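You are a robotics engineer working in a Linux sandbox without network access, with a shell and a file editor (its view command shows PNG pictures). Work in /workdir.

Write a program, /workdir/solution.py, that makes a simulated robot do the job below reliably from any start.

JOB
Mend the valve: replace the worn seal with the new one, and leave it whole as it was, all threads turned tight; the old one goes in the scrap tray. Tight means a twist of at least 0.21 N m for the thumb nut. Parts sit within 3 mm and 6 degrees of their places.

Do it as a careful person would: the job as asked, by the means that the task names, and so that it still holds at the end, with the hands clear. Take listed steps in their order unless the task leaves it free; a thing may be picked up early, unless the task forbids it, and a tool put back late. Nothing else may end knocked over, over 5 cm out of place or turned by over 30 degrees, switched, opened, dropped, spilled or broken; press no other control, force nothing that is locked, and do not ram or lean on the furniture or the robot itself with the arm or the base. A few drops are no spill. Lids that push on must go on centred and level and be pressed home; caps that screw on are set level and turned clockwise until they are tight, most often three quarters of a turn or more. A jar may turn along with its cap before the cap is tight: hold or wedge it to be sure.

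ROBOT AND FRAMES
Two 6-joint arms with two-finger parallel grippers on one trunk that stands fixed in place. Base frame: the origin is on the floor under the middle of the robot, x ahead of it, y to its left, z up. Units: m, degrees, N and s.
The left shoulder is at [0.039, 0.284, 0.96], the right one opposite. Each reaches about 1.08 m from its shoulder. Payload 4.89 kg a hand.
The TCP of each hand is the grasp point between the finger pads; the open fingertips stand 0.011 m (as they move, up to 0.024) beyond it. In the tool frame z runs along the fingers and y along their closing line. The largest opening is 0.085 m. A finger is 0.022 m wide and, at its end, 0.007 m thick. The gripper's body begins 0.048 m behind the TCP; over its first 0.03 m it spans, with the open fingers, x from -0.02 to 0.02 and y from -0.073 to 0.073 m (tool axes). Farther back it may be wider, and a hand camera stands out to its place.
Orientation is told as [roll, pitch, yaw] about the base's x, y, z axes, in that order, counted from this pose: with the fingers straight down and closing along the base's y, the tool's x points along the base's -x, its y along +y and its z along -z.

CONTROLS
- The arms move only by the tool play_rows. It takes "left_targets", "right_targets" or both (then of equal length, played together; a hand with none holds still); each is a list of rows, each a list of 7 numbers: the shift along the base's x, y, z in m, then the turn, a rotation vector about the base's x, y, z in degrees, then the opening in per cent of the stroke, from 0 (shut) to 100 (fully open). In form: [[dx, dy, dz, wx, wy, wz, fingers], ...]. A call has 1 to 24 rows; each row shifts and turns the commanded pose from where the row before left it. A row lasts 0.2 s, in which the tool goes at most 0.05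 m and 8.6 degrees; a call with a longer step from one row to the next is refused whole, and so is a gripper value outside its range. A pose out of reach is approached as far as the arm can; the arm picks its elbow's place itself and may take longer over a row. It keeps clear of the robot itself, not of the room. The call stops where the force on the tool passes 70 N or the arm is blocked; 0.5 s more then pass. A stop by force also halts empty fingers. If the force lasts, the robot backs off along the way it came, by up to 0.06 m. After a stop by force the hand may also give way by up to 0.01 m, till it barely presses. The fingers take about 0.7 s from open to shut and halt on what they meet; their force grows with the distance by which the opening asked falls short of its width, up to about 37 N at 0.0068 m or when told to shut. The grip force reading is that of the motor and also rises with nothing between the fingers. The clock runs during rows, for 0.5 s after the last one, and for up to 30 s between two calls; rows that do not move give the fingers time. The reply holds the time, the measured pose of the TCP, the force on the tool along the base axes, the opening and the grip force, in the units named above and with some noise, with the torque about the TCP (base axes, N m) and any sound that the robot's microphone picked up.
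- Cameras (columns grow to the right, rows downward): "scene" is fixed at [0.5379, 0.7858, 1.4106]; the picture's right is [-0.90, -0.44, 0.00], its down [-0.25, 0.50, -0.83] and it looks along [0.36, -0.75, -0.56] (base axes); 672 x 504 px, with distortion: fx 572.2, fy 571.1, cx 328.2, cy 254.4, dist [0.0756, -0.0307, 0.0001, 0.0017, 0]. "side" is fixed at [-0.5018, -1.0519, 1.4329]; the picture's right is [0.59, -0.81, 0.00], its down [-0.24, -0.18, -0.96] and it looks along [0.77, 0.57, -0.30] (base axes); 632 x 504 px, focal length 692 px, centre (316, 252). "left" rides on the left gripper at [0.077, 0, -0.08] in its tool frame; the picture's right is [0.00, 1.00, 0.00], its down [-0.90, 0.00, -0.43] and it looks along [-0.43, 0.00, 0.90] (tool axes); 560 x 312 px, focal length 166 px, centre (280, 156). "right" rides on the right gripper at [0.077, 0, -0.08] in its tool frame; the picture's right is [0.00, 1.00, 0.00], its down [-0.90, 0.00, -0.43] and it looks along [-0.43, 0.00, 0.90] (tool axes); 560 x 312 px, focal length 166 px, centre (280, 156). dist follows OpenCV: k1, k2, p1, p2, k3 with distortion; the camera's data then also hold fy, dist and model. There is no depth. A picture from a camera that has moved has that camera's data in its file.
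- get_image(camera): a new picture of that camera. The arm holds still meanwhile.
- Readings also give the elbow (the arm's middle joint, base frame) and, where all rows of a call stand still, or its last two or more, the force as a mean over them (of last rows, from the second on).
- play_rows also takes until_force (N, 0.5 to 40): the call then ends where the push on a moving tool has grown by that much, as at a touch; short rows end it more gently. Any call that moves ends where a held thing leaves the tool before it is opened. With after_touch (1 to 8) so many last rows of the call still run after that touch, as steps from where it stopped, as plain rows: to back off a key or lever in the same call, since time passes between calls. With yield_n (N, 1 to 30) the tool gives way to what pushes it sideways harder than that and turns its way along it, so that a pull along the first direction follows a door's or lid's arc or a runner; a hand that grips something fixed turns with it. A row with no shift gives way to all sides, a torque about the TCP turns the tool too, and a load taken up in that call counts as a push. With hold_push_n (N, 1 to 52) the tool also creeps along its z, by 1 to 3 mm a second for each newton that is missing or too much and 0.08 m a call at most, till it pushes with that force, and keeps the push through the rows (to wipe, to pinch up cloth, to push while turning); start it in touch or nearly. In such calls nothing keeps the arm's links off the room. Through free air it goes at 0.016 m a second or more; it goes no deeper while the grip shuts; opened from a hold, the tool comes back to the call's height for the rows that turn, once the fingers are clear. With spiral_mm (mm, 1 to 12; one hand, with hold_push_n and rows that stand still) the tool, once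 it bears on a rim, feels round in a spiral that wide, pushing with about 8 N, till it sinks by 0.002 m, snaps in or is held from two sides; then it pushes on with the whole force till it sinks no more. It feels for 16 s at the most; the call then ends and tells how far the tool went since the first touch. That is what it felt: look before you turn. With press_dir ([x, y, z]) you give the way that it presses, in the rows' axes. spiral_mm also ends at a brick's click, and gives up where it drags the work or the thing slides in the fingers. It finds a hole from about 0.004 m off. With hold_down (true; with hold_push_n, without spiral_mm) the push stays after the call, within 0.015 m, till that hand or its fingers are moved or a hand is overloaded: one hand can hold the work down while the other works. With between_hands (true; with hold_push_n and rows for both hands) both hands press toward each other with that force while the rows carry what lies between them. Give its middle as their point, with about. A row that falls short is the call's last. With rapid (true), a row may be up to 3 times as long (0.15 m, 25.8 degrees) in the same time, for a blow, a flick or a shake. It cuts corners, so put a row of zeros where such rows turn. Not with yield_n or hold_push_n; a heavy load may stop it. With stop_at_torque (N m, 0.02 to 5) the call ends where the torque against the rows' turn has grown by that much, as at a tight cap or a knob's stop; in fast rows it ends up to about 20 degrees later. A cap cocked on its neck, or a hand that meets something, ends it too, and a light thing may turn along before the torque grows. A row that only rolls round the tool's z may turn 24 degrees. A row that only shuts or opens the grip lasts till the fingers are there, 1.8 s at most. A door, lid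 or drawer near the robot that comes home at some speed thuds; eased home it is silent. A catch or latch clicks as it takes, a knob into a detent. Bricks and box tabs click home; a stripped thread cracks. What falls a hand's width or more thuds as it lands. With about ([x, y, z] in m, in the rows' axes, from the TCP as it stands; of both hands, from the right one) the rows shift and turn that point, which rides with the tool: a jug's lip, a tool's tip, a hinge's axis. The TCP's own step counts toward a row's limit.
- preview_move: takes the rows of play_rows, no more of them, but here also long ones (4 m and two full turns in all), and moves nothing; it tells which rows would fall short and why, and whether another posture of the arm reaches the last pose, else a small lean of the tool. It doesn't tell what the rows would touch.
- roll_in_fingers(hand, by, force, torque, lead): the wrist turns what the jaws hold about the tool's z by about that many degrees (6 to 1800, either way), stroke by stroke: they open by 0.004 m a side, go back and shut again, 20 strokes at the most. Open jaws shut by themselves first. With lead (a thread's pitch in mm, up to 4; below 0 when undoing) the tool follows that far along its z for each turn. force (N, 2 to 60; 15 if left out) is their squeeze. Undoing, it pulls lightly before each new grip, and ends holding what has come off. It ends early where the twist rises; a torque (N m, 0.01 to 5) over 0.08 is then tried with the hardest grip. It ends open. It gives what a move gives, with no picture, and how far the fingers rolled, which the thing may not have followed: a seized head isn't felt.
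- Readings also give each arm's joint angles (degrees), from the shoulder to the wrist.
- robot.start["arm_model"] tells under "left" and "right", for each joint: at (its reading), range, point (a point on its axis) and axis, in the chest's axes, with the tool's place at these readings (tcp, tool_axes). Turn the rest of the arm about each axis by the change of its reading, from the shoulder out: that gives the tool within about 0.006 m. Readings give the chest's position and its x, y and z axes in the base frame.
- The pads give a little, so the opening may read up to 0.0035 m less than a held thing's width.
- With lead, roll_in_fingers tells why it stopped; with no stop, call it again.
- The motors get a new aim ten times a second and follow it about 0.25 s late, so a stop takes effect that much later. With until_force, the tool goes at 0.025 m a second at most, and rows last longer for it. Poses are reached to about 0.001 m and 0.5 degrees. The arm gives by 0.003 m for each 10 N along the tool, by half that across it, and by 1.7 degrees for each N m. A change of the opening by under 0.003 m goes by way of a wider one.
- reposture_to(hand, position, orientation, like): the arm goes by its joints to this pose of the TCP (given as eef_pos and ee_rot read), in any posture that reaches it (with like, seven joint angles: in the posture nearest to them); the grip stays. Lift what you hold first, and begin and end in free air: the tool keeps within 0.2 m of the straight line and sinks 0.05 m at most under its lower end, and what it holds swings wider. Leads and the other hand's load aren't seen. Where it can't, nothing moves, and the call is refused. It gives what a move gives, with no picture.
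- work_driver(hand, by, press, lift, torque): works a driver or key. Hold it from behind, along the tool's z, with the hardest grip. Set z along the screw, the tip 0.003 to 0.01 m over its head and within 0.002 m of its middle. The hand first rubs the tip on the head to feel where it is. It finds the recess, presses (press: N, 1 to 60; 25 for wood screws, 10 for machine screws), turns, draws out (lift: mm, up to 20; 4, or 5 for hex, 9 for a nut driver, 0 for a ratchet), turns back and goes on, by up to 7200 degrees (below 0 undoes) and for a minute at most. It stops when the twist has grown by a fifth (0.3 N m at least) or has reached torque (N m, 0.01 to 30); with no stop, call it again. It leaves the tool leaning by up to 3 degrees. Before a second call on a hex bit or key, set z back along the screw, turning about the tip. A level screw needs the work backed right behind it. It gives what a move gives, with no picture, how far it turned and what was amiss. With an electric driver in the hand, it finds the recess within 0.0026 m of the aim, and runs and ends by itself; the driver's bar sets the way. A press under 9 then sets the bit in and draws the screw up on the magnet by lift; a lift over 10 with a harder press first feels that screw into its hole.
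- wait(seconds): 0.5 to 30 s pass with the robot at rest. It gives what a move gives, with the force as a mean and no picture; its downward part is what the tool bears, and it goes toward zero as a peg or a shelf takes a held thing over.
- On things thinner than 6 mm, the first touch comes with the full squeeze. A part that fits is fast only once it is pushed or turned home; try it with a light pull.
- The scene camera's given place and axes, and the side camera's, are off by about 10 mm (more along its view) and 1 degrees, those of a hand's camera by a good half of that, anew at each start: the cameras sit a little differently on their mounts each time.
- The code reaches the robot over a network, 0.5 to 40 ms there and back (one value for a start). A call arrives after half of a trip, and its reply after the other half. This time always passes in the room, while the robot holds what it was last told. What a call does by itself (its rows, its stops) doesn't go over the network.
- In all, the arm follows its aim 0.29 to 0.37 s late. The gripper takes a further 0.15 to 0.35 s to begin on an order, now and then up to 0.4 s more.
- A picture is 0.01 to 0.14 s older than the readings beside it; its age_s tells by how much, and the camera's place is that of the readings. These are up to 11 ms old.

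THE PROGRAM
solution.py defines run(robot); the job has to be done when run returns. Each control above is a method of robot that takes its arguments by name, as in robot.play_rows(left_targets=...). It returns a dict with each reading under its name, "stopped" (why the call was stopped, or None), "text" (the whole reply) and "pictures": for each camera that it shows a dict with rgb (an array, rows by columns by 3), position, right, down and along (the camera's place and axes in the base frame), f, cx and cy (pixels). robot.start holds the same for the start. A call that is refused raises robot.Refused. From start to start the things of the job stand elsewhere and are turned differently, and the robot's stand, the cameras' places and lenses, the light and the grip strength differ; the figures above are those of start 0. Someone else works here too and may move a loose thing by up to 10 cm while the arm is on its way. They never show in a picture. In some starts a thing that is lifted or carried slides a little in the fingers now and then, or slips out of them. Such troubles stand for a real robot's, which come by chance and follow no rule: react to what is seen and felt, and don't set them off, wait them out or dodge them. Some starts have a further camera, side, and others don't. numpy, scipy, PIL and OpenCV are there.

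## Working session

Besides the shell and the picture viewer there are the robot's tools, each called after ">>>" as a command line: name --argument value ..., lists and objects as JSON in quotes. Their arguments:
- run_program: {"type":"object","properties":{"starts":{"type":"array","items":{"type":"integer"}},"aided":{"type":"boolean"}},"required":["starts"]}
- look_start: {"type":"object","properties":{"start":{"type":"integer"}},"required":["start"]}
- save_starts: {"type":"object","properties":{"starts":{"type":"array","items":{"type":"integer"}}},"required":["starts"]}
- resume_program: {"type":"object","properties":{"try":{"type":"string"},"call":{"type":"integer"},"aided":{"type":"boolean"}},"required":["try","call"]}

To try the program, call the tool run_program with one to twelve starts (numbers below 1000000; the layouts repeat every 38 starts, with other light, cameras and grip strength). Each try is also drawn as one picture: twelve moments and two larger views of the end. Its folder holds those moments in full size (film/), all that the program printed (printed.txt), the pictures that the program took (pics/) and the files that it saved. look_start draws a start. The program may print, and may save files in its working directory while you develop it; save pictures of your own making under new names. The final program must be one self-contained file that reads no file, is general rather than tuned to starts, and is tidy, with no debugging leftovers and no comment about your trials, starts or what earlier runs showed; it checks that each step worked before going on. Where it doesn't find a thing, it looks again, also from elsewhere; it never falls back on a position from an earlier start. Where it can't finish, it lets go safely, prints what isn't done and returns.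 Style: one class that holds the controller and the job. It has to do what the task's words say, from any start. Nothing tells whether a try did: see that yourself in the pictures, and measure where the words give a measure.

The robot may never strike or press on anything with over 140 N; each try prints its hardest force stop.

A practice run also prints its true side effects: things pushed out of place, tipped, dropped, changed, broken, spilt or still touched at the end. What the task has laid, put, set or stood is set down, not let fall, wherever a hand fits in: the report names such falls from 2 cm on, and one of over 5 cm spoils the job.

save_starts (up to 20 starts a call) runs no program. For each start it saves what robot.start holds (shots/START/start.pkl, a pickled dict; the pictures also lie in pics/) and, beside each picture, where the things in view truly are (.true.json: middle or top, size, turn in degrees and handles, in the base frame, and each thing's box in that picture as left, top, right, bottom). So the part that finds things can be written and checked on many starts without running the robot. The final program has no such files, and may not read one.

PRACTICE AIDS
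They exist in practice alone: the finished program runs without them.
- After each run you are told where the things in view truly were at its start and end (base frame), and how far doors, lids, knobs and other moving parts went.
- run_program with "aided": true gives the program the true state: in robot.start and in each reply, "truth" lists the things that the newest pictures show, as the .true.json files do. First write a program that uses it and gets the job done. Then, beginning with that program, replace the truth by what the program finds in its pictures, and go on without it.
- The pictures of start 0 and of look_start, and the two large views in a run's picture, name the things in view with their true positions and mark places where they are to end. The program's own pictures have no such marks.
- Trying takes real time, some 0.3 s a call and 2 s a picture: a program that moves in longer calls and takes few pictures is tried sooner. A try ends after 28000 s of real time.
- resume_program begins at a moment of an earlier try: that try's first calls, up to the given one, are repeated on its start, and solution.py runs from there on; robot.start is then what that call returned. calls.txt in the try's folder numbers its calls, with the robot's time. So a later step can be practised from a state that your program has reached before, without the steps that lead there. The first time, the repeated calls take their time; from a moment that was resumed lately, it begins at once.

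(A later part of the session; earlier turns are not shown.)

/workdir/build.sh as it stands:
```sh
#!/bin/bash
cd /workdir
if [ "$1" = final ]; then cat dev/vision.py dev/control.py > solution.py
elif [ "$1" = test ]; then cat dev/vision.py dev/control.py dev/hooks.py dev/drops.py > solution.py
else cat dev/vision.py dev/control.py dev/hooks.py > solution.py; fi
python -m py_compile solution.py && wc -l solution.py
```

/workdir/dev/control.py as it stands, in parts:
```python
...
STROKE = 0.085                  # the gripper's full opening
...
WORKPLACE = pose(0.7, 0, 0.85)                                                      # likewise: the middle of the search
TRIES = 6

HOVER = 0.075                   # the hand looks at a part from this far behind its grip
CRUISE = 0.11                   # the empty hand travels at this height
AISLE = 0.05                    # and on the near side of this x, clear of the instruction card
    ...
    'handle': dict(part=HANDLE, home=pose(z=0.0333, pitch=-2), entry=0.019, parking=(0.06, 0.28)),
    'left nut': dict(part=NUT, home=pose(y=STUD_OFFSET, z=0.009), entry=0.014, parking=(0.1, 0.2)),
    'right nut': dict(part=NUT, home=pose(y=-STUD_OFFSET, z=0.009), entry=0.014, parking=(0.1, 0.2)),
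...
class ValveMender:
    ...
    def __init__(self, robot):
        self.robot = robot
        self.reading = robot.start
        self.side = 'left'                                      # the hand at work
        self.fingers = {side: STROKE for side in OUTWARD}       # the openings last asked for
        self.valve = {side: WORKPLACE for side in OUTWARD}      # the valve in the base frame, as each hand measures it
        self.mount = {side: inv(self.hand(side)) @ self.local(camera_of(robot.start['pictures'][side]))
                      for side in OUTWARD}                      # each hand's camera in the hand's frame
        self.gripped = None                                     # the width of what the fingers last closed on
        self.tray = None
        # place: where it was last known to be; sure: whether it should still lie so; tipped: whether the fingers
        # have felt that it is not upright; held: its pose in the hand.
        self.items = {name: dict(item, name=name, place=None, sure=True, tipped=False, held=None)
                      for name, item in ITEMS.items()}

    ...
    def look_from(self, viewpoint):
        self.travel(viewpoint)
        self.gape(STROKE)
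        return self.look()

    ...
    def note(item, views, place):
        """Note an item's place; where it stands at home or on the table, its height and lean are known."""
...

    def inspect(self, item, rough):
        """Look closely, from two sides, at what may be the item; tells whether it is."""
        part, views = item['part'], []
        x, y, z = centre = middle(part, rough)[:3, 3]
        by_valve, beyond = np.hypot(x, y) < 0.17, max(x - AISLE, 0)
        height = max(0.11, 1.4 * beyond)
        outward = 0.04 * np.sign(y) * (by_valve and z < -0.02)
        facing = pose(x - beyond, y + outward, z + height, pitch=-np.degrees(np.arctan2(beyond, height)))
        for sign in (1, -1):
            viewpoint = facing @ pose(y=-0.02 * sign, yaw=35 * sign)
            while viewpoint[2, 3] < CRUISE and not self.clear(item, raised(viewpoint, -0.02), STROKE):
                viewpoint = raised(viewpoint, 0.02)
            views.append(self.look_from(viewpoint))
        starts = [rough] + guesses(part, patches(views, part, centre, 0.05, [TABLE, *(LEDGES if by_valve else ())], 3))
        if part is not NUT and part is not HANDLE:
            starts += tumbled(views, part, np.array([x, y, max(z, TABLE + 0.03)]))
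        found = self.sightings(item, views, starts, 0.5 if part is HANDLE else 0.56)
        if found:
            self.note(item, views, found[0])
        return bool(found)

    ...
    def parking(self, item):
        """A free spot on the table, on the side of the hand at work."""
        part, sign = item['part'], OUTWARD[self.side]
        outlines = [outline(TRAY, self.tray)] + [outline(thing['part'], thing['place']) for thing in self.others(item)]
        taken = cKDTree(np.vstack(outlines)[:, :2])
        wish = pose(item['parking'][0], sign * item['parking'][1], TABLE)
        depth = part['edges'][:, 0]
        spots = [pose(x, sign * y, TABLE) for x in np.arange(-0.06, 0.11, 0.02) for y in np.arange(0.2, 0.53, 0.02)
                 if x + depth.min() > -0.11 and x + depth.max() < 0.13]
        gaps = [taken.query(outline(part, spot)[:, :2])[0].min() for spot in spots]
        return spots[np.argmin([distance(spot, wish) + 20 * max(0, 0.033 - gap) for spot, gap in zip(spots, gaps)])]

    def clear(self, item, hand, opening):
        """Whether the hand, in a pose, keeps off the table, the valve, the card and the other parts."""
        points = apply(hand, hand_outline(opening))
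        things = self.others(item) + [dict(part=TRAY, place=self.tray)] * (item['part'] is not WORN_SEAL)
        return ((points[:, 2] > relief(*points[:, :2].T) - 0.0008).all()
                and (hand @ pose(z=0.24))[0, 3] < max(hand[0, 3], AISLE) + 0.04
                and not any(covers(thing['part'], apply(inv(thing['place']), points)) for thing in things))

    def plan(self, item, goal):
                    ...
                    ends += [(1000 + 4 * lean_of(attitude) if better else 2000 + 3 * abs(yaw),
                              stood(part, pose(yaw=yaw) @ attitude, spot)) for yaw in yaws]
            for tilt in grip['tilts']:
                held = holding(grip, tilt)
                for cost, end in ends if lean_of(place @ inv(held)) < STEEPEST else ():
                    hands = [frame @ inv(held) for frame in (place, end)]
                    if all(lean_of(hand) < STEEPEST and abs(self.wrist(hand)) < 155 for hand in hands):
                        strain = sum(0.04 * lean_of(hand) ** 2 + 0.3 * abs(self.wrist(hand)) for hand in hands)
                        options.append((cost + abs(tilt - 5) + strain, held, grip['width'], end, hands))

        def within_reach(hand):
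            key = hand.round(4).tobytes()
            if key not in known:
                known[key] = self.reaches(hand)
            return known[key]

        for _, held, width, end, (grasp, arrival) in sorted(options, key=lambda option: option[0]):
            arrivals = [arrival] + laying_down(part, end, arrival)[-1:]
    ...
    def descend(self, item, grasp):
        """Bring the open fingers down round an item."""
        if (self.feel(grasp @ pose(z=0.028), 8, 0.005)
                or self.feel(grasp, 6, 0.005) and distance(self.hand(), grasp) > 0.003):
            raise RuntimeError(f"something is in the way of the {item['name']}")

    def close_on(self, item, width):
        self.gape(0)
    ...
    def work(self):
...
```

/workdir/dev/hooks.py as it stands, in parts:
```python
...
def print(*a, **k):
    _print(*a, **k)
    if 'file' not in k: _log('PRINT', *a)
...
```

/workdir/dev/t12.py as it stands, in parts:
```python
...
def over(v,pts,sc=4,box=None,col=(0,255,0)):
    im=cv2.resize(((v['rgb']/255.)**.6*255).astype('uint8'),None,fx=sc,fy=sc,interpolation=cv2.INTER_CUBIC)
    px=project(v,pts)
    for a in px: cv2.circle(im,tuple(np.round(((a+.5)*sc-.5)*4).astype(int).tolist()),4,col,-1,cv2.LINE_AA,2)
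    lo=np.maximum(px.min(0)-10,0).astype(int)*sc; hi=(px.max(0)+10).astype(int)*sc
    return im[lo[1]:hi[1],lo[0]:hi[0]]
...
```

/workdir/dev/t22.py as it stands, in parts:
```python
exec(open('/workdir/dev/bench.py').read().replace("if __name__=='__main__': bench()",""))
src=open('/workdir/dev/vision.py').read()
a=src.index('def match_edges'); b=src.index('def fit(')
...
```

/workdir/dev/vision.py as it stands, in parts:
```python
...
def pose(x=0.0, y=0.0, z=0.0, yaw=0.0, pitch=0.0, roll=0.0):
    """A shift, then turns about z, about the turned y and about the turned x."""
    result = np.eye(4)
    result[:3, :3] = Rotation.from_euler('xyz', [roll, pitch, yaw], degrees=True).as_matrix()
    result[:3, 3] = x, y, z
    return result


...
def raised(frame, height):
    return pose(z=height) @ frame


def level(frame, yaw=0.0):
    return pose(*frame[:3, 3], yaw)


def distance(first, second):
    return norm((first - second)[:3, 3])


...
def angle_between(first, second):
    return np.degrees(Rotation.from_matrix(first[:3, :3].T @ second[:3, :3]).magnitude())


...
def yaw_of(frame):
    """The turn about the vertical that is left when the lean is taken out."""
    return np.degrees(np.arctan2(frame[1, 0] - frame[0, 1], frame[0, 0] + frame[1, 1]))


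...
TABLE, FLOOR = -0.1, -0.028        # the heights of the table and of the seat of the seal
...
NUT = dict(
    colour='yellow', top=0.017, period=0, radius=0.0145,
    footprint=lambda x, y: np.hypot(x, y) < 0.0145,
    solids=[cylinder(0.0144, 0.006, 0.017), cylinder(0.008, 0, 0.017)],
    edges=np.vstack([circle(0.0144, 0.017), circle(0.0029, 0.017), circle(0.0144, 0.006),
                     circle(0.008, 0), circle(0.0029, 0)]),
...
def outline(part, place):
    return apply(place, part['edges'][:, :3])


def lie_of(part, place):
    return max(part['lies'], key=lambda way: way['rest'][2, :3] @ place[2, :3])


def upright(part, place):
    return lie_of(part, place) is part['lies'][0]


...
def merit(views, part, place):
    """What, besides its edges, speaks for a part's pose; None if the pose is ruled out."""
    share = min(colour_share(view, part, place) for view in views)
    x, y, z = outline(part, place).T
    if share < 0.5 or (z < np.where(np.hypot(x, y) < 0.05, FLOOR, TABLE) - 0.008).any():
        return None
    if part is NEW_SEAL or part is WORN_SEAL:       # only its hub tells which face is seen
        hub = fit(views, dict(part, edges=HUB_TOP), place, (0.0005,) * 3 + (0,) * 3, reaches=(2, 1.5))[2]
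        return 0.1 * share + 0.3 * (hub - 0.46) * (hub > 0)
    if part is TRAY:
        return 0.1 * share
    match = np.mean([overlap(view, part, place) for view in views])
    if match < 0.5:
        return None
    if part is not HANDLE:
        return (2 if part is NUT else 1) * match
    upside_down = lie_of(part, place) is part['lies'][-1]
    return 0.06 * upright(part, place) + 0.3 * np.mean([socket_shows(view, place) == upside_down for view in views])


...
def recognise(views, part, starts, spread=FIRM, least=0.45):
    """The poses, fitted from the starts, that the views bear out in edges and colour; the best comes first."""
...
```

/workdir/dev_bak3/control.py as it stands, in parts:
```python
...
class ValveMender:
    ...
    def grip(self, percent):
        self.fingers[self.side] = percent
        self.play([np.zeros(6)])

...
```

```bash
cd /workdir && cat dev/t65.py dev/t63.py dev/drops.py dev/hooks.py dev/res.sh; sed -n 268,284p dev/control.py
```

```text
exec(open('/workdir/dev/t63.py').read().split("if __name__")[0])
for names in (['583_left','587_left'],['662_left','666_left'],['678_right','682_right']):
    V=[loadf('028_start147',n,'029_start147') for n in names]
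    P=patches(V,NUT,(.1,.2) if names[0][0]=='6' else (.02,.2),.05,[TABLE],1); print(names,[six(p)[:3] for p in P])
    R=[]
    for g in guesses(NUT,P):
        p,_,s=fit(V,NUT,g,LOOSE,frame=level(g)); m=merit(V,NUT,p)
        R.append((s+(m or 0),s,m,p))
    for t,s,m,p in sorted(R,key=lambda r:-r[0])[:3]: print('   %.2f s %.2f m %s'%(t,s,m and round(m,2)),'foot',p[:3,3]*1000,'lean %.0f'%lean_of(p),'lowest %.1f'%(lowest(NUT,p)*1000))
exec(open('/workdir/dev/ev.py').read())
import json
np.set_printoptions(precision=1,suppress=True,linewidth=200)
def six(T): return np.r_[T[:3,3]*1000,Rotation.from_matrix(T[:3,:3]).as_rotvec(degrees=True)]
def loadf(run,name,ref):
    """picture of a final run, with the calibration of a dev run of the same start"""
    side=name.split('_')[1]
    for n in range(20,60):
        p,cam,hand,op,truth,valve=pickle.load(open(f'/workdir/runs/{ref}/v{n:03d}.pkl','rb'))
        if (side=='left')==(p['position'][1]>valve[1,3]+.1) and abs(p['position'][1]-valve[1,3])>.1: break
    fix=inv(camera_of(p))@valve@cam; tohand=inv(cam)@hand
    j=json.load(open(f'/workdir/runs/{run}/pics/{name}.json')); j['rgb']=cv2.imread(f'/workdir/runs/{run}/pics/{name}.png')[...,::-1].copy()
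    c=inv(valve)@camera_of(j)@fix
    v=make_view(j,c,c@tohand,.085); v['rgb']=j['rgb']; return v
if __name__=='__main__':
  for names in (['613_left'],['616_left','620_left'],['628_left','632_left'],['639_left']):
    V=[loadf('028_start147',n,'029_start147') for n in names]
    P=patches(V,NUT,(.1,.2),.05,[TABLE],1); print(names,[six(p)[:3] for p in P])
    R=[]
    for g in guesses(NUT,P):
        p,_,s=fit(V,NUT,g,LOOSE,frame=level(g)); m=merit(V,NUT,p)
        R.append((s+(m or 0),s,m,p))
    for t,s,m,p in sorted(R,key=lambda r:-r[0])[:5]: print('   %.2f s %.2f m %s'%(t,s,m and round(m,2)),'disc',(p@pose(z=.0115))[:3,3]*1000,'axis',p[:3,2].round(2))
  ims=[]
  for n in ('613_left','616_left','620_left','628_left','632_left','639_left'):
    v=loadf('028_start147',n,'029_start147'); u=project(v,np.array([[.1,.197,-.087]]))[0].astype(int)
    ims.append(np.vstack([cv2.resize(x[u[1]-24:u[1]+24,u[0]-24:u[0]+24],None,fx=6,fy=6,interpolation=cv2.INTER_CUBIC) for x in (((v['rgb'][...,::-1]/255)**.6*255).astype('uint8'),cv2.cvtColor((v['likeness']['yellow']*255).astype('uint8'),cv2.COLOR_GRAY2BGR))]))
  cv2.imwrite('/workdir/v1.png',np.hstack(ims))


# ================= my own drop tests =================
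def _drop(m, name, rng, kind):
    item = m.items[name]; part = item['part']
    m.recover(); m.use(item['side']); sign = OUTWARD[m.side]
    if not item['sure']: m.find(item)
    m.pick(item, m.parking(item) @ part['lies'][0]['rest'])
    now = m.hand() @ item['held']
    if kind == 'near':      # over the valve's edge, as on the way to or from the table
        at = pose(rng.uniform(-.005, .005), sign * rng.uniform(*_SPAN[name]), _HIGH[name]) @ item['home'] @ pose(*-item['home'][:3, 3])
        at[:3, 3] = rng.uniform(-.005, .005), sign * rng.uniform(*_SPAN[name]), _HIGH[name]
    else:                   # tipped, over the table
        hand = pose(0.0, sign * .3, TABLE + rng.uniform(.075, .11), rng.uniform(-50, 50))
        hand = hand @ (pose(roll=rng.choice([-1, 1]) * rng.uniform(45, 62)) if name == 'handle' else pose(yaw=-sign * -90, pitch=rng.uniform(45, 62)))
        at = hand @ item['held']
    m.travel(at @ inv(item['held']), .075 + (m.hand() - now)[2, 3] + .01)
    item['place'], item['held'], item['sure'] = m.hand() @ item['held'], None, False
    _log('DROP', name, kind, _six(item['place']))
    m.gape(m.opening() + .03); m.back_off()
_SPAN = {'handle': (.02, .16), 'right nut': (.09, .16), 'left nut': (.09, .16), 'cover': (.06, .15), 'rotor': (.05, .14), 'worn seal': (.05, .14), 'new seal': (.05, .14)}
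_HIGH = {'handle': .069, 'right nut': .041, 'left nut': .041, 'cover': .069, 'rotor': .041, 'worn seal': .041, 'new seal': .041}
def _try(m, name, rng, kind, step, *a):
    try: _drop(m, name, rng, kind)
    except (RuntimeError, m.robot.Refused) as e: _log('DROP FAILED', e)
    ok = m.attempt(step, *a); _log('RESULT', name, kind, ok); return ok
def _job(m):
    seed = int(abs(m.robot.start['left_eef_pos'][0]) * 1e4); rng = np.random.default_rng(seed)
    for s in [(m.find_valve,), (m.calibrate_both,), (m.survey,)]: m.attempt(*s)
    V = tuple(np.round(m.valve['right'][:2, 3] / .05).astype(int).tolist()); test = _PLAN.get(V, _PLAN['other']); _log('TEST', V, test)
    def to_stud(name):
        item = m.items[name]; home = item['home']
        m.bring(item, raised(home, THREAD), m.insert, lambda place: sideways(place, home) < 0.003 and m.sits(item, place, raised(home, THREAD / 2), 0.007))
    if test == 'handle':
        for kind in ['tip', 'near', 'tip', 'near', 'near', 'tip', 'near', 'near']:
            if not _try(m, 'handle', rng, kind, m.put_in, 'handle'): return
        return
    for n in ('handle', 'right nut'): m.attempt(m.take_off, n)
    if test == 'nut':
        for kind in ['tip', 'near', 'tip', 'near', 'near', 'tip', 'near', 'near', 'near']:
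            if not _try(m, 'right nut', rng, kind, to_stud, 'right nut'): return
        return
    m.attempt(m.take_off, 'left nut')
    for k in range(2 * (seed % 2)):
        if not _try(m, 'cover', rng, 'near', m.put_in, 'cover'): return
    m.attempt(m.take_off, 'cover')
    for k in range(2 * (seed % 3 > 0)):
        if not _try(m, 'rotor', rng, 'near', m.put_in, 'rotor'): return
    m.attempt(m.take_off, 'rotor')
    if not _try(m, 'worn seal', rng, 'near', m.scrap): return
    for k in range(2):
        if not _try(m, 'new seal', rng, 'near', m.put_in, 'new seal'): return
_PLAN = {(15, -1): 'handle', 'other': 'big'}


# ================= development hooks =================
import pickle, time as _time, traceback
np.set_printoptions(precision=1, suppress=True, linewidth=220)
_LOG = open('log.txt', 'w')
_S = dict(n=0, truth=None, m=None, depth=0)
def _six(T): return np.r_[T[:3, 3] * 1000, Rotation.from_matrix(T[:3, :3]).as_rotvec(degrees=True)]
def _log(*a):
    m = _S['m']
    print('%7.1f' % (m.reading['time'] if m else 0), ' ' * _S['depth'], *a, file=_LOG, flush=True)
_print = print
def print(*a, **k):
    _print(*a, **k)
    if 'file' not in k: _log('PRINT', *a)
_NAMES = {'handle': 'valve handle', 'left nut': 'thumb nut', 'right nut': 'thumb nut', 'cover': 'valve cover', 'rotor': 'valve rotor', 'worn seal': 'worn seal', 'new seal': 'new seal'}
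def _truth(item, place):
    m = _S['m']
    c = [t for t in _S['truth'] or [] if t['name'] == _NAMES[item['name']]]
    if not c: return ''
    t = min(c, key=lambda t: distance(m.local(pose(*t['centre'])), place))
    P = pose(*t['centre'][:2], t['foot_top_z'][0], t['yaw'] + 90)
    if item['name'] == 'handle': P = pose(*t['centre'], t['yaw'] + 90, -t['tilt']) @ pose(.0285, 0, -.013)
    if t['tilt'] > 12: return 'truth centre %s yaw %.0f tilt %s' % (m.local(pose(*t['centre']))[:3, 3] * 1000, t['yaw'] + 90, t['tilt'])
    P = m.local(P)
    return 'truth yaw %.0f tilt %s err %s' % (yaw_of(P), t['tilt'], (place - P)[:3, 3] * 1000)
def _wrap(name, after=None):
    f = getattr(ValveMender, name); static = isinstance(ValveMender.__dict__[name], staticmethod)
    def g(self, *a, **k):
        _S['m'] = self
        tag = name + ' ' + ' '.join(x['name'] if isinstance(x, dict) and 'name' in x else x if isinstance(x, str) else '' for x in a)
        if after is None: _log('>', tag)
        _S['depth'] += 1
        try:
            r = f(*a, **k) if static else f(self, *a, **k)
        finally:
            _S['depth'] -= 1
        if after is not None:
            out = after(self, r, *a, **k)
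            if out: _log(tag, out)
        return r
    setattr(ValveMender, name, g)
def _state(m):
    r, h = m.reading, m.side
    return '%s %s F%s T%s op %.1f/%.0f' % (h[0], _six(m.hand()), r[h + '_force'], r[h + '_torque'], r[h + '_opening'] * 1000, r[h + '_grasp_force'])
def _played(m, r, steps, **k):
    extra = [x[:110] for x in m.reading['text'].split('\n') if not x.startswith(('left_', 'right_', 'chest', 'time', 'stopped')) and 'joints allow' not in x]
    return '%d %s %s %s %s' % (len(steps), k or '', _state(m), 'STOP ' + r[:150] if r else '', extra or '')
def _look(self):
    r = self.robot.get_image(camera=self.side); _S['truth'] = r.get('truth'); picture = r['pictures'][self.side]
    a = (picture, self.hand() @ self.mount[self.side], self.hand(), self.opening())
    _S['n'] += 1
    pickle.dump((dict(picture, rgb=cv2.imencode('.png', picture['rgb'])[1]), *a[1:], _S['truth'], self.valve.get(self.side)), open('v%03d.pkl' % _S['n'], 'wb'))
    _log('LOOK', _S['n'])
    return make_view(*a)
ValveMender.look = _look
_fit, _share, _recognise = fit, colour_share, recognise
def fit(*a, **k):
    r = _fit(*a, **k); _S['fits'] = _S.get('fits', []) + [(round(float(r[2]), 2), -1, r[0])]; return r
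def colour_share(*a):
    r = _share(*a); f = _S['fits'][-1]; _S['fits'][-1] = (f[0], round(float(r), 2) if f[1] < 0 else min(f[1], round(float(r), 2)), f[2]); return r
def _fits(part=None):
    f = sorted(_S.pop('fits', []), key=lambda x: -x[0] + (0 <= x[1] < .5))
    if part is not None:
        best = {}
        for x in f: best.setdefault([w is lie_of(part, x[2]) for w in part['lies']].index(True), x[:2])
        return '%s n%d' % (best, len(f))
    return str([x[:2] for x in f[:4]] + [len(f)])
def recognise(views, part, *a, **k):
    _S.pop('fits', None); t = _time.process_time(); r = _recognise(views, part, *a, **k)
    _log('recognise', part['colour'], _six(r[0]) if r else None, _fits(part), '%.1fs' % (_time.process_time() - t)); return r
for _n in ('take_off', 'scrap', 'put_in', 'fasten', 'survey', 'pick', 'set_down', 'insert', 'unscrew', 'screw_down', 'release', 'search', 'inspect'): _wrap(_n)
_wrap('play', _played)
_wrap('tighten', lambda m, r, *a: 'reached %.2f' % r)
_wrap('reaches', lambda m, r, t: '' if r else 'NO %s' % _six(t))
_wrap('plan', lambda m, r, item, goal: '%s grasp %s end %s hand %s' % ('GOAL' if r[2] is goal else 'OTHER', _six(item['place'] @ inv(r[0])), _six(r[2]), _six(r[2] @ inv(r[0]))))
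_wrap('valve_in', lambda m, r, *a: '%s %s' % (None if r is None else _six(r), _fits()))
_wrap('calibrate', lambda m, r, side: '%s mount %s %s' % (_six(m.valve[m.side]), _six(m.mount[m.side]), _fits()))
_wrap('note', lambda m, r, item, *a: '%s %s %s' % (_six(item['place']), _truth(item, item['place']), 'snap' if _S.pop('fits', None) else 'FREE'))
_wrap('measure_hold', lambda m, r, item: 'held %s %s %s' % (_six(item['held']), _fits(), _truth(item, m.hand() @ item['held'])))
def _job(m): m.work()
def run(robot):
    try:
        m = ValveMender(robot); _S['m'] = m; _job(m); print('time', m.reading['time'], 'pictures', _S['n'])
    except Exception:
        print(traceback.format_exc())
#!/bin/bash
# summary of natural runs: res.sh RUN
for d in /workdir/runs/$1_start*; do echo "$(basename $d): $(grep -E 'PRINT' $d/log.txt | cut -c1-90 | sed 's/ *PRINT//' | tr '\n' ';')"; done
        if self.tray is None or seal['place'] is None:
            raise RuntimeError('the scrap tray or the new seal is not to be seen')
        for item in self.items.values():
            if item is not seal:
                item['place'] = item['home']
            beside = seal['place'] if item['name'] in ('new seal', 'handle') else self.tray
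            beside = item['home'] if item['part'] is NUT else beside
            item['side'] = 'left' if beside[1, 3] > 0 else 'right'

    def find_tray(self):
        """Look at the tray anew from the aisle."""
        y = self.tray[1, 3]
        for viewpoint in (pose(AISLE, y, 0.15), pose(AISLE, y - 0.08, 0.2), pose(AISLE, y + 0.08, 0.25)):
            view = self.look_from(viewpoint)
            found = recognise([view], TRAY, [self.tray] + patches_on_table(view, TRAY, 0.35), least=0.55)
            if found:
                self.tray = found[0]
```

```bash
cd /workdir && python - <<'EOF'
import re
p='dev/control.py'; s=open(p).read()
def rep(a,b,n=1):
    global s
    assert s.count(a)==n,(a,s.count(a)); s=s.replace(a,b)
rep("parking=(0.1, 0.2))","parking=(0.08, 0.2))",2)
rep("TRIES = 6\n","TRIES = 10\n")
rep("""        self.tray = None
        # place""","""        self.blocked = []                                       # the grasps on the way to which the hand met something
        self.tray = None
        # place""")
rep("""        part = item['part']
        for support in (item['home'], raised(lie_of(part, place)['rest'], TABLE)):
            standing = pose(yaw=yaw_of(place @ inv(support))) @ support
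            standing[:2, 3] = place[:2, 3]
            if distance(standing, place) < (0.0015 if part is NUT else 0.0035) and angle_between(standing, place) < 4:
""","""        part = item['part']
        for support, gap, angle in ((item['home'], 0.0015 if part is NUT else 0.0035, 4),
                                    (raised(lie_of(part, place)['rest'], TABLE), 0.0035, 15 if part is NUT else 4)):
            standing = pose(yaw=yaw_of(place @ inv(support))) @ support
            standing[:2, 3] = place[:2, 3]
            if distance(standing, place) < gap and angle_between(standing, place) < angle:
""")
rep("""    def inspect(self, item, rough):
        \"\"\"Look closely, from two sides, at what may be the item; tells whether it is.\"\"\"
        part, views = item['part'], []
""","""    def look_near(self, item, viewpoint):
        \"\"\"Look from a low viewpoint, or from as much higher as it takes to keep clear of everything.\"\"\"
        while viewpoint[2, 3] < CRUISE and not self.clear(item, raised(viewpoint, -0.02), STROKE):
            viewpoint = raised(viewpoint, 0.02)
        return self.look_from(viewpoint)

    def lying_nut(self, item, place):
        \"\"\"The pose of a nut on its side; which end has the collar shows only from straight above.\"\"\"
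        disc = level(place @ inv(NUT['lies'][1]['rest']))
        x, y, z = disc[:3, 3]
        viewpoint = pose(min(x, AISLE + 0.04), y, z + 0.1, np.copysign(135, y)) @ pose(-self.mount[self.side][0, 3])
        ends = [place, disc @ pose(yaw=180) @ inv(disc) @ place]
        return (recognise([self.look_near(item, viewpoint)], NUT, ends) or ends)[0]

    def inspect(self, item, rough):
        \"\"\"Look closely, from two sides, at what may be the item; tells whether it is.\"\"\"
        part = item['part']
""")
rep("""        for sign in (1, -1):
            viewpoint = facing @ pose(y=-0.02 * sign, yaw=35 * sign)
            while viewpoint[2, 3] < CRUISE and not self.clear(item, raised(viewpoint, -0.02), STROKE):
                viewpoint = raised(viewpoint, 0.02)
            views.append(self.look_from(viewpoint))
""","""        views = [self.look_near(item, facing @ pose(y=-0.02 * sign, yaw=35 * sign)) for sign in (1, -1)]
""")
rep("""        if found:
            self.note(item, views, found[0])
        return bool(found)
""","""        if found:
            self.note(item, views, found[0])
            if lie_of(part, item['place']) is NUT['lies'][1]:
                item['place'] = self.lying_nut(item, item['place'])
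        return bool(found)
""")
rep("""        \"\"\"A free spot on the table, on the side of the hand at work.\"\"\"
""","""        \"\"\"A free spot on the table, on the side of the hand at work; a roomy one for turning a nut over.\"\"\"
""")
rep("""        wish = pose(item['parking'][0], sign * item['parking'][1], TABLE)
""","""        (x, y), room = ((0, 0.26), 0.1) if part is NUT and not upright(part, item['place']) else (item['parking'], 0)
        wish = pose(x, sign * y, TABLE)
""")
rep("x + depth.max() < 0.13]","x + depth.max() < 0.1]")
rep("""        return spots[np.argmin([distance(spot, wish) + 20 * max(0, 0.033 - gap) for spot, gap in zip(spots, gaps)])]
""","""        return spots[np.argmin([distance(spot, wish) + 20 * max(0, 0.033 - gap) + 2 * max(0, room - gap)
                                for spot, gap in zip(spots, gaps)])]
""")
rep("""                        options.append((cost + abs(tilt - 5) + strain, held, grip['width'], end, hands))
""","""                        risk = sum(3 * max(0, 70 - angle_between(hands[0], grasp))
                                   for grasp in self.blocked if distance(hands[0], grasp) < 0.03)
                        options.append((cost + abs(tilt - 5) + strain + risk, held, grip['width'], end, hands))
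""")
rep("""            raise RuntimeError(f"something is in the way of the {item['name']}")

    def close_on""","""            self.blocked.append(grasp)
            raise RuntimeError(f"something is in the way of the {item['name']}")

    def close_on""")
open(p,'w').write(s)
p='dev/vision.py'; s=open(p).read()
rep("""    x, y, z = outline(part, place).T
    if share < 0.5 or (z < np.where(np.hypot(x, y) < 0.05, FLOOR, TABLE) - 0.008).any():
""","""    x, y, z = outline(part, place).T
    sunk = (np.where(np.hypot(x, y) < 0.05, FLOOR, TABLE) - z).max()
    if share < 0.5 or sunk > (0.0035 if part is NUT and len(views) > 1 else 0.008):
""")
open(p,'w').write(s)
EOF
grep -n "TRIES" dev/control.py; awk 'length>120' dev/control.py dev/vision.py
python - <<'EOF'
import sys
sys.argv=['x']
exec(open('/workdir/dev/vision.py').read())
r=NUT['lies'][1]['rest']; print(r.round(4)); print((r@pose(z=.0115))[:3,3])
EOF
```

```text
10:TRIES = 10
474:        for _ in range(TRIES):
643:        for _ in range(TRIES):
803:        for _ in range(TRIES):
[[ 0.     -0.     -1.      0.0115]
 [ 0.      1.     -0.      0.    ]
 [ 1.      0.      0.      0.0135]
 [ 0.      0.      0.      1.    ]]
[0.     0.     0.0135]
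```

```bash
cd /workdir && sed -i "s/^_PLAN = .*/_PLAN = {'other': 'nut'}/" dev/drops.py && ./build.sh test
```

```text
1593 solution.py
```

>>> run_program --starts '[33,37,3,10,32,20]' --aided true

```text
start 33: the program ran to its end; ended at 1767 s after 1170 calls; force stops 0; side effects: valve nut2 was dropped, not set down; picture: runs/030_start33/film.png
truly, at the start (base frame, m): new seal middle [0.798, 0.285, 0.75], turned 32.0 degrees; valve cover middle [0.75, 0.0, 0.854], turned -90.0 degrees; valve handle middle [0.722, 0.0, 0.886], turned -90.0 degrees; thumb nut middle [0.75, 0.08, 0.857], turned -90.0 degrees; thumb nut middle [0.75, -0.08, 0.857], turned -90.0 degrees; scrap tray top [1.04, -0.33, 0.744], turned -90.0 degrees
truly, at the end (base frame, m): new seal middle [0.798, 0.285, 0.75], turned 32.0 degrees; valve rotor middle [0.75, 0.0, 0.855], turned -90.0 degrees; valve cover middle [0.75, 0.0, 0.855], turned -90.0 degrees; valve handle middle [0.701, 0.2, 0.751], turned -90.0 degrees; thumb nut middle [0.75, 0.08, 0.857], turned -90.0 degrees; thumb nut middle [0.75, -0.08, 0.863], turned -68.0 degrees; scrap tray top [1.04, -0.33, 0.744], turned -90.0 degrees; scrap tray middle [1.04, -0.33, 0.752], turned -90.0 degrees
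time 1766.9 pictures 169

start 37: the program ran to its end; ended at 1707 s after 1121 calls; force stops 0; side effects: valve nut2 was dropped, not set down; picture: runs/030_start37/film.png
truly, at the start (base frame, m): new seal middle [0.696, 0.225, 0.75], turned 143.0 degrees; valve cover middle [0.75, 0.0, 0.854], turned -90.0 degrees; valve handle middle [0.722, 0.0, 0.886], turned -90.0 degrees; thumb nut middle [0.75, 0.08, 0.857], turned -90.0 degrees; thumb nut middle [0.75, -0.08, 0.857], turned -90.0 degrees; scrap tray top [1.04, -0.33, 0.744], turned -90.0 degrees
truly, at the end (base frame, m): new seal middle [0.696, 0.225, 0.75], turned 143.0 degrees; valve rotor middle [0.75, 0.0, 0.855], turned -90.0 degrees; valve cover middle [0.75, 0.0, 0.855], turned -90.0 degrees; valve handle middle [0.782, 0.321, 0.751], turned -90.0 degrees; thumb nut middle [0.75, 0.08, 0.857], turned -90.0 degrees; thumb nut middle [0.75, -0.08, 0.863], turned -158.0 degrees; scrap tray top [1.04, -0.33, 0.744], turned -90.0 degrees; leaflet middle [1.032, 0.027, 0.873], turned -70.0 degrees; scrap tray middle [1.04, -0.33, 0.752], turned -90.0 degrees
time 1707.3 pictures 153

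start 3: the program ran to its end; ended at 1390 s after 927 calls; force stops 0; side effects: valve nut2 was dropped, not set down; picture: runs/030_start3/film.png
truly, at the start (base frame, m): new seal middle [0.971, 0.446, 0.75], turned -67.0 degrees; valve cover middle [0.8, 0.05, 0.854], turned -90.0 degrees; valve handle middle [0.772, 0.05, 0.886], turned -90.0 degrees; thumb nut middle [0.8, 0.13, 0.857], turned -90.0 degrees; thumb nut middle [0.8, -0.03, 0.857], turned -90.0 degrees; scrap tray top [1.09, -0.28, 0.744], turned -90.0 degrees
truly, at the end (base frame, m): new seal middle [0.971, 0.446, 0.75], turned -67.0 degrees; valve rotor middle [0.8, 0.05, 0.855], turned -90.0 degrees; valve cover middle [0.8, 0.05, 0.855], turned -90.0 degrees; valve handle middle [0.831, 0.329, 0.751], turned -90.0 degrees; thumb nut middle [0.8, 0.13, 0.857], turned -90.0 degrees; thumb nut middle [0.8, -0.03, 0.863], turned 52.0 degrees; scrap tray top [1.09, -0.28, 0.744], turned -90.0 degrees; leaflet middle [1.177, 0.064, 0.873], turned -96.0 degrees
Trouble: the right nut is not where it should be.
time 1389.7 pictures 123

start 10: the program ran to its end; ended at 1634 s after 1026 calls; force stops 0; side effects: valve nut2 was dropped, not set down; picture: runs/030_start10/film.png
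truly, at the start (base frame, m): new seal middle [0.84, 0.383, 0.75], turned 42.0 degrees; valve cover middle [0.75, 0.1, 0.854], turned -90.0 degrees; valve handle middle [0.722, 0.1, 0.886], turned -90.0 degrees; thumb nut middle [0.75, 0.18, 0.857], turned -90.0 degrees; thumb nut middle [0.75, 0.02, 0.857], turned -90.0 degrees; scrap tray top [1.04, -0.23, 0.744], turned -90.0 degrees
truly, at the end (base frame, m): new seal middle [0.84, 0.383, 0.75], turned 42.0 degrees; valve rotor middle [0.75, 0.101, 0.855], turned -90.0 degrees; valve cover middle [0.75, 0.101, 0.855], turned -90.0 degrees; valve handle middle [0.722, 0.32, 0.751], turned -90.0 degrees; thumb nut middle [0.75, 0.18, 0.857], turned -90.0 degrees; thumb nut middle [0.75, 0.02, 0.863], turned -113.0 degrees; scrap tray top [1.04, -0.23, 0.744], turned -90.0 degrees; leaflet middle [1.132, 0.125, 0.873], turned -77.0 degrees; scrap tray middle [1.04, -0.23, 0.752], turned -90.0 degrees
Trouble: the right nut does not go into its place.
time 1634.2 pictures 142

start 32: the program ran to its end; ended at 1749 s after 1070 calls; force stops 0; side effects: valve nut2 was dropped, not set down; picture: runs/030_start32/film.png
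truly, at the start (base frame, m): new seal middle [0.768, 0.131, 0.75], turned -129.0 degrees; valve cover middle [0.8, -0.1, 0.854], turned -90.0 degrees; valve handle middle [0.772, -0.1, 0.886], turned -90.0 degrees; thumb nut middle [0.8, -0.02, 0.857], turned -90.0 degrees; thumb nut middle [0.8, -0.18, 0.857], turned -90.0 degrees; scrap tray top [1.09, -0.43, 0.744], turned -90.0 degrees
truly, at the end (base frame, m): new seal middle [0.768, 0.131, 0.75], turned -129.0 degrees; valve rotor middle [0.8, -0.101, 0.855], turned -90.0 degrees; valve cover middle [0.8, -0.1, 0.855], turned -90.0 degrees; valve handle middle [0.831, 0.24, 0.751], turned -90.0 degrees; thumb nut middle [0.8, -0.02, 0.857], turned -90.0 degrees; thumb nut middle [0.8, -0.18, 0.863], turned 112.0 degrees; scrap tray top [1.09, -0.43, 0.744], turned -90.0 degrees; leaflet middle [1.072, -0.077, 0.873], turned -83.0 degrees; scrap tray middle [1.09, -0.43, 0.752], turned -90.0 degrees
Trouble: the right nut is not where it should be.
time 1748.5 pictures 161

start 20: the program ran to its end; ended at 2938 s after 1671 calls; force stops 0; side effects: valve nut2 on the floor; valve cover is still touched; valve nut1 is still touched; valve nut2 was dropped, not set down; picture: runs/030_start20/film.png
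truly, at the start (base frame, m): new seal middle [0.733, 0.239, 0.75], turned 9.0 degrees; valve cover middle [0.75, 0.0, 0.854], turned -90.0 degrees; valve handle middle [0.722, 0.0, 0.886], turned -90.0 degrees; thumb nut middle [0.75, 0.08, 0.857], turned -90.0 degrees; thumb nut middle [0.75, -0.08, 0.857], turned -90.0 degrees; scrap tray top [1.04, -0.33, 0.744], turned -90.0 degrees
truly, at the end (base frame, m): new seal middle [0.733, 0.239, 0.75], turned 9.0 degrees; valve rotor middle [0.75, 0.0, 0.855], turned -90.0 degrees; valve cover middle [0.751, 0.0, 0.855], turned -89.0 degrees; valve handle middle [0.782, 0.341, 0.751], turned -90.0 degrees; thumb nut middle [0.75, 0.08, 0.857], turned -94.0 degrees; thumb nut middle [0.329, -0.364, 0.013], turned 149.0 degrees; scrap tray top [1.04, -0.33, 0.744], turned -90.0 degrees; leaflet middle [1.084, 0.138, 0.873], turned -101.0 degrees
Trouble: the right nut is not to be seen.
Trouble: the left hand does not get at the right nut.
Trouble: the right nut is not to be seen.
Trouble: the right nut is not to be seen.
Trouble: the right nut is not to be seen.
Trouble: the right nut is not to be seen.
Trouble: the right hand does not get at the right nut.
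Trouble: the right nut is not to be seen.
Trouble: the right nut is not to be seen.
Trouble: the right nut did not come away with the hand.
time 2937.7 pictures 472
```

```bash
cd /workdir; for s in 33 37 3 10 32 20; do echo "== $s"; grep -E "DROP|RESULT|PRINT" runs/030_start$s/log.txt | cut -c1-110 | awk '{printf "%s | ", $0} /RESULT/{print ""}' | sed 's/  */ /g'; echo; done
```

```text
== 33
 245.9 DROP right nut tip [ 13. -282.3 -23.8 63.6 31.3 -114.4] | 408.3 RESULT right nut tip True | 
 434.6 DROP right nut near [ -4.3 -153.5 39.2 -0.3 -0. 0.1] | 588.1 RESULT right nut near True | 
 620.3 DROP right nut tip [ 6.5 -281.1 -19.3 46.1 29.9 -106.3] | 780.8 RESULT right nut tip True | 
 805.5 DROP right nut near [ 2.5 -138.9 40. 0.2 -0.3 0.3] | 958.9 RESULT right nut near True | 
 985.2 DROP right nut near [ 4.3 -133.1 42.4 0. 0. 0.2] | 1063.5 RESULT right nut near True | 
 1092.1 DROP right nut tip [ 1.4 -277.7 -8.7 47.5 42.2 -87.4] | 1209.7 RESULT right nut tip True | 
 1235.1 DROP right nut near [ 4.3 -128.5 41.4 0.1 0.1 0.1] | 1462.7 RESULT right nut near True | 
 1488.0 DROP right nut near [ 1.7 -149.8 42.7 -0.1 -0.1 0.2] | 1576.9 RESULT right nut near True | 
 1610.9 DROP right nut near [ -2.2 -100.5 40.6 -0.1 0.1 0.1] | 1766.9 RESULT right nut near True | 
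 1766.9 PRINT time 1766.9 pictures 169 | 
== 37
 260.1 DROP right nut tip [ -14.2 -282.1 -30.7 28.9 50. -54.6] | 430.2 RESULT right nut tip True | 
 469.2 DROP right nut near [ 1.1 -141.6 42.6 0.1 -0.2 -0.1] | 556.6 RESULT right nut near True | 
 604.5 DROP right nut tip [ 13. -283.3 -1.9 65.8 31.7 -114.9] | 718.5 RESULT right nut tip True | 
 759.7 DROP right nut near [ -0.3 -138.2 41.4 0. -0.5 0.1] | 854.6 RESULT right nut near True | 
 893.3 DROP right nut near [ -3.5 -117.5 40.6 0.4 -0.2 -0.2] | 1069.8 RESULT right nut near True | 
 1112.8 DROP right nut tip [ 3.4 -282.5 -19. 40.2 33.3 -94.7] | 1223.0 RESULT right nut tip True | 
 1246.8 DROP right nut near [ 1. -94.9 40.5 0.1 -0.2 -0.2] | 1413.5 RESULT right nut near True | 
 1437.2 DROP right nut near [ -5.7 -116.2 41.3 -0.1 0.1 -0.2] | 1557.6 RESULT right nut near True | 
 1581.4 DROP right nut near [ -4.1 -102.4 42.3 -0.1 0. -0. ] | 1707.3 RESULT right nut near True | 
 1707.3 PRINT time 1707.3 pictures 153 | 
== 3
 242.1 DROP right nut tip [ 6.1 -279.3 -39. 50.5 33.7 -102.9] | 398.1 RESULT right nut tip True | 
 421.2 DROP right nut near [ -4.1 -94.2 39.8 0.1 0.3 0.1] | 467.6 RESULT right nut near True | 
 498.8 DROP right nut tip [ 16.6 -283.9 -18.1 65.8 26.9 -121.8] | 611.0 RESULT right nut tip True | 
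 635.1 DROP right nut near [ -0.6 -128. 40.5 -0.2 -0.2 0.1] | 714.8 RESULT right nut near True | 
 764.4 DROP right nut near [ 0.2 -91.3 40.6 -0.2 -0.1 0.1] | 814.5 RESULT right nut near True | 
 845.0 DROP right nut tip [ 7.9 -278.2 -30.7 55. 35.4 -103.7] | 896.7 RESULT right nut tip True | 
 935.8 DROP right nut near [ 1.9 -157.3 42.4 0.1 -0.1 0.4] | 1028.9 RESULT right nut near True | 
 1071.2 DROP right nut near [ -1.6 -131.6 40.8 0. 0. 0.1] | 1150.2 RESULT right nut near True | 
 1185.5 DROP right nut near [ -0.9 -99.7 40.5 0. 0. -0.2] | 1361.3 PRINT Trouble: the right nut is not where it should be. | 1389.7 RESULT right nut near True | 
 1389.7 PRINT time 1389.7 pictures 123 | 
== 10
 247.8 DROP right nut tip [ -7.4 -280.9 -30.5 27. 39.7 -64.8] | 439.1 RESULT right nut tip True | 
 461.9 DROP right nut near [ 1.3 -120.5 41.4 0.1 -0. -0.1] | 512.7 RESULT right nut near True | 
 542.8 DROP right nut tip [ 7.3 -280.2 -5.8 52.3 37.7 -98.5] | 596.2 RESULT right nut tip True | 
 622.6 DROP right nut near [ -2.9 -128.4 39.9 -0. 0.4 0.2] | 700.0 RESULT right nut near True | 
 722.1 DROP right nut near [ 3.7 -110.2 42.1 -0.1 -0.2 0. ] | 903.5 RESULT right nut near True | 
 964.0 DROP right nut tip [ 17. -283. -9.2 70.1 29.8 -118.4] | 1021.9 RESULT right nut tip True | 
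 1044.3 DROP right nut near [ 4.8 -117. 43. 0. 0.1 -0.2] | 1217.3 RESULT right nut near True | 
 1246.9 DROP right nut near [ -2.6 -136.7 41.3 -0.6 -0.2 0.1] | 1411.3 RESULT right nut near True | 
 1450.8 DROP right nut near [ -1.1 -146.2 41.8 -0.1 -0.1 -0.3] | 1572.5 PRINT Trouble: the right nut does not go into its place. | 1634.2 RESULT right nut near True | 
 1634.2 PRINT time 1634.2 pictures 142 | 
== 32
 238.5 DROP right nut tip [ -13.5 -287.4 -18.8 17.1 43.7 -40.9] | 346.9 RESULT right nut tip True | 
 371.8 DROP right nut near [ -1.4 -130.3 41.3 -0. 0.1 0.1] | 460.1 RESULT right nut near True | 
 514.5 DROP right nut tip [ -0.7 -277.2 -25.1 47.2 48.1 -79.6] | 685.4 RESULT right nut tip True | 
 709.5 DROP right nut near [ -1.8 -90.7 41.4 0.1 0. 0.2] | 768.2 RESULT right nut near True | 
 793.9 DROP right nut near [ -4.2 -123.3 41.6 0. 0.1 -0.1] | 962.8 RESULT right nut near True | 
 991.1 DROP right nut tip [ -5.6 -277.4 -13.4 40.4 49.1 -71.2] | 1234.5 RESULT right nut tip True | 
 1256.8 DROP right nut near [ 3.6 -93.3 41. 0.4 -0.1 -0.1] | 1394.9 RESULT right nut near True | 
 1420.5 DROP right nut near [ -1.8 -148. 41.7 -0.1 -0.5 0. ] | 1520.4 PRINT Trouble: the right nut is not where it should be. | 1565.8 RESULT right nut near True | 
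 1589.2 DROP right nut near [ 4. -116.9 41. -0. 0.1 0. ] | 1748.5 RESULT right nut near True | 
 1748.5 PRINT time 1748.5 pictures 161 | 
== 20
 239.2 DROP right nut tip [ -0.8 -277.4 -16.3 43.4 44.4 -80.6] | 290.5 RESULT right nut tip True | 
 326.7 DROP right nut near [ -4. -92.6 40.4 -0.1 -0. 0.2] | 376.5 RESULT right nut near True | 
 420.2 DROP right nut tip [ 13.5 -288.1 -34. 54.9 21.7 -127.2] | 476.2 RESULT right nut tip True | 
 500.6 DROP right nut near [ -2.2 -102.9 41.1 0.3 -0.1 0.1] | 619.6 RESULT right nut near True | 
 645.6 DROP right nut near [ -3.2 -139.2 38.9 0.1 -0. -0.3] | 729.2 RESULT right nut near True | 
 771.6 DROP right nut tip [ -1.6 -277.6 -23.5 35.8 39.8 -77.7] | 825.5 RESULT right nut tip True | 
 862.5 DROP right nut near [ -3.3 -117. 42. 0.2 -0.3 -0. ] | 990.6 RESULT right nut near True | 
 1028.9 DROP right nut near [ -3.6 -141.7 41.3 -0.3 0. -0.1] | 1237.0 PRINT Trouble: the right nut is not to be seen. | 1371.0 PRINT Trouble: the left hand does not get at the right nut. | 1537.2 PRINT Trouble: the right nut is not to be seen. | 1746.1 PRINT Trouble: the right nut is not to be seen. | 1914.5 PRINT Trouble: the right nut is not to be seen. | 2267.1 PRINT Trouble: the right nut is not to be seen. | 2272.6 PRINT Trouble: the right hand does not get at the right nut. | 2485.7 PRINT Trouble: the right nut is not to be seen. | 2659.3 PRINT Trouble: the right nut is not to be seen. | 2937.7 PRINT Trouble: the right nut did not come away with the hand. | 2937.7 RESULT right nut near False | 
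 2937.7 PRINT time 2937.7 pictures 472 | 
```

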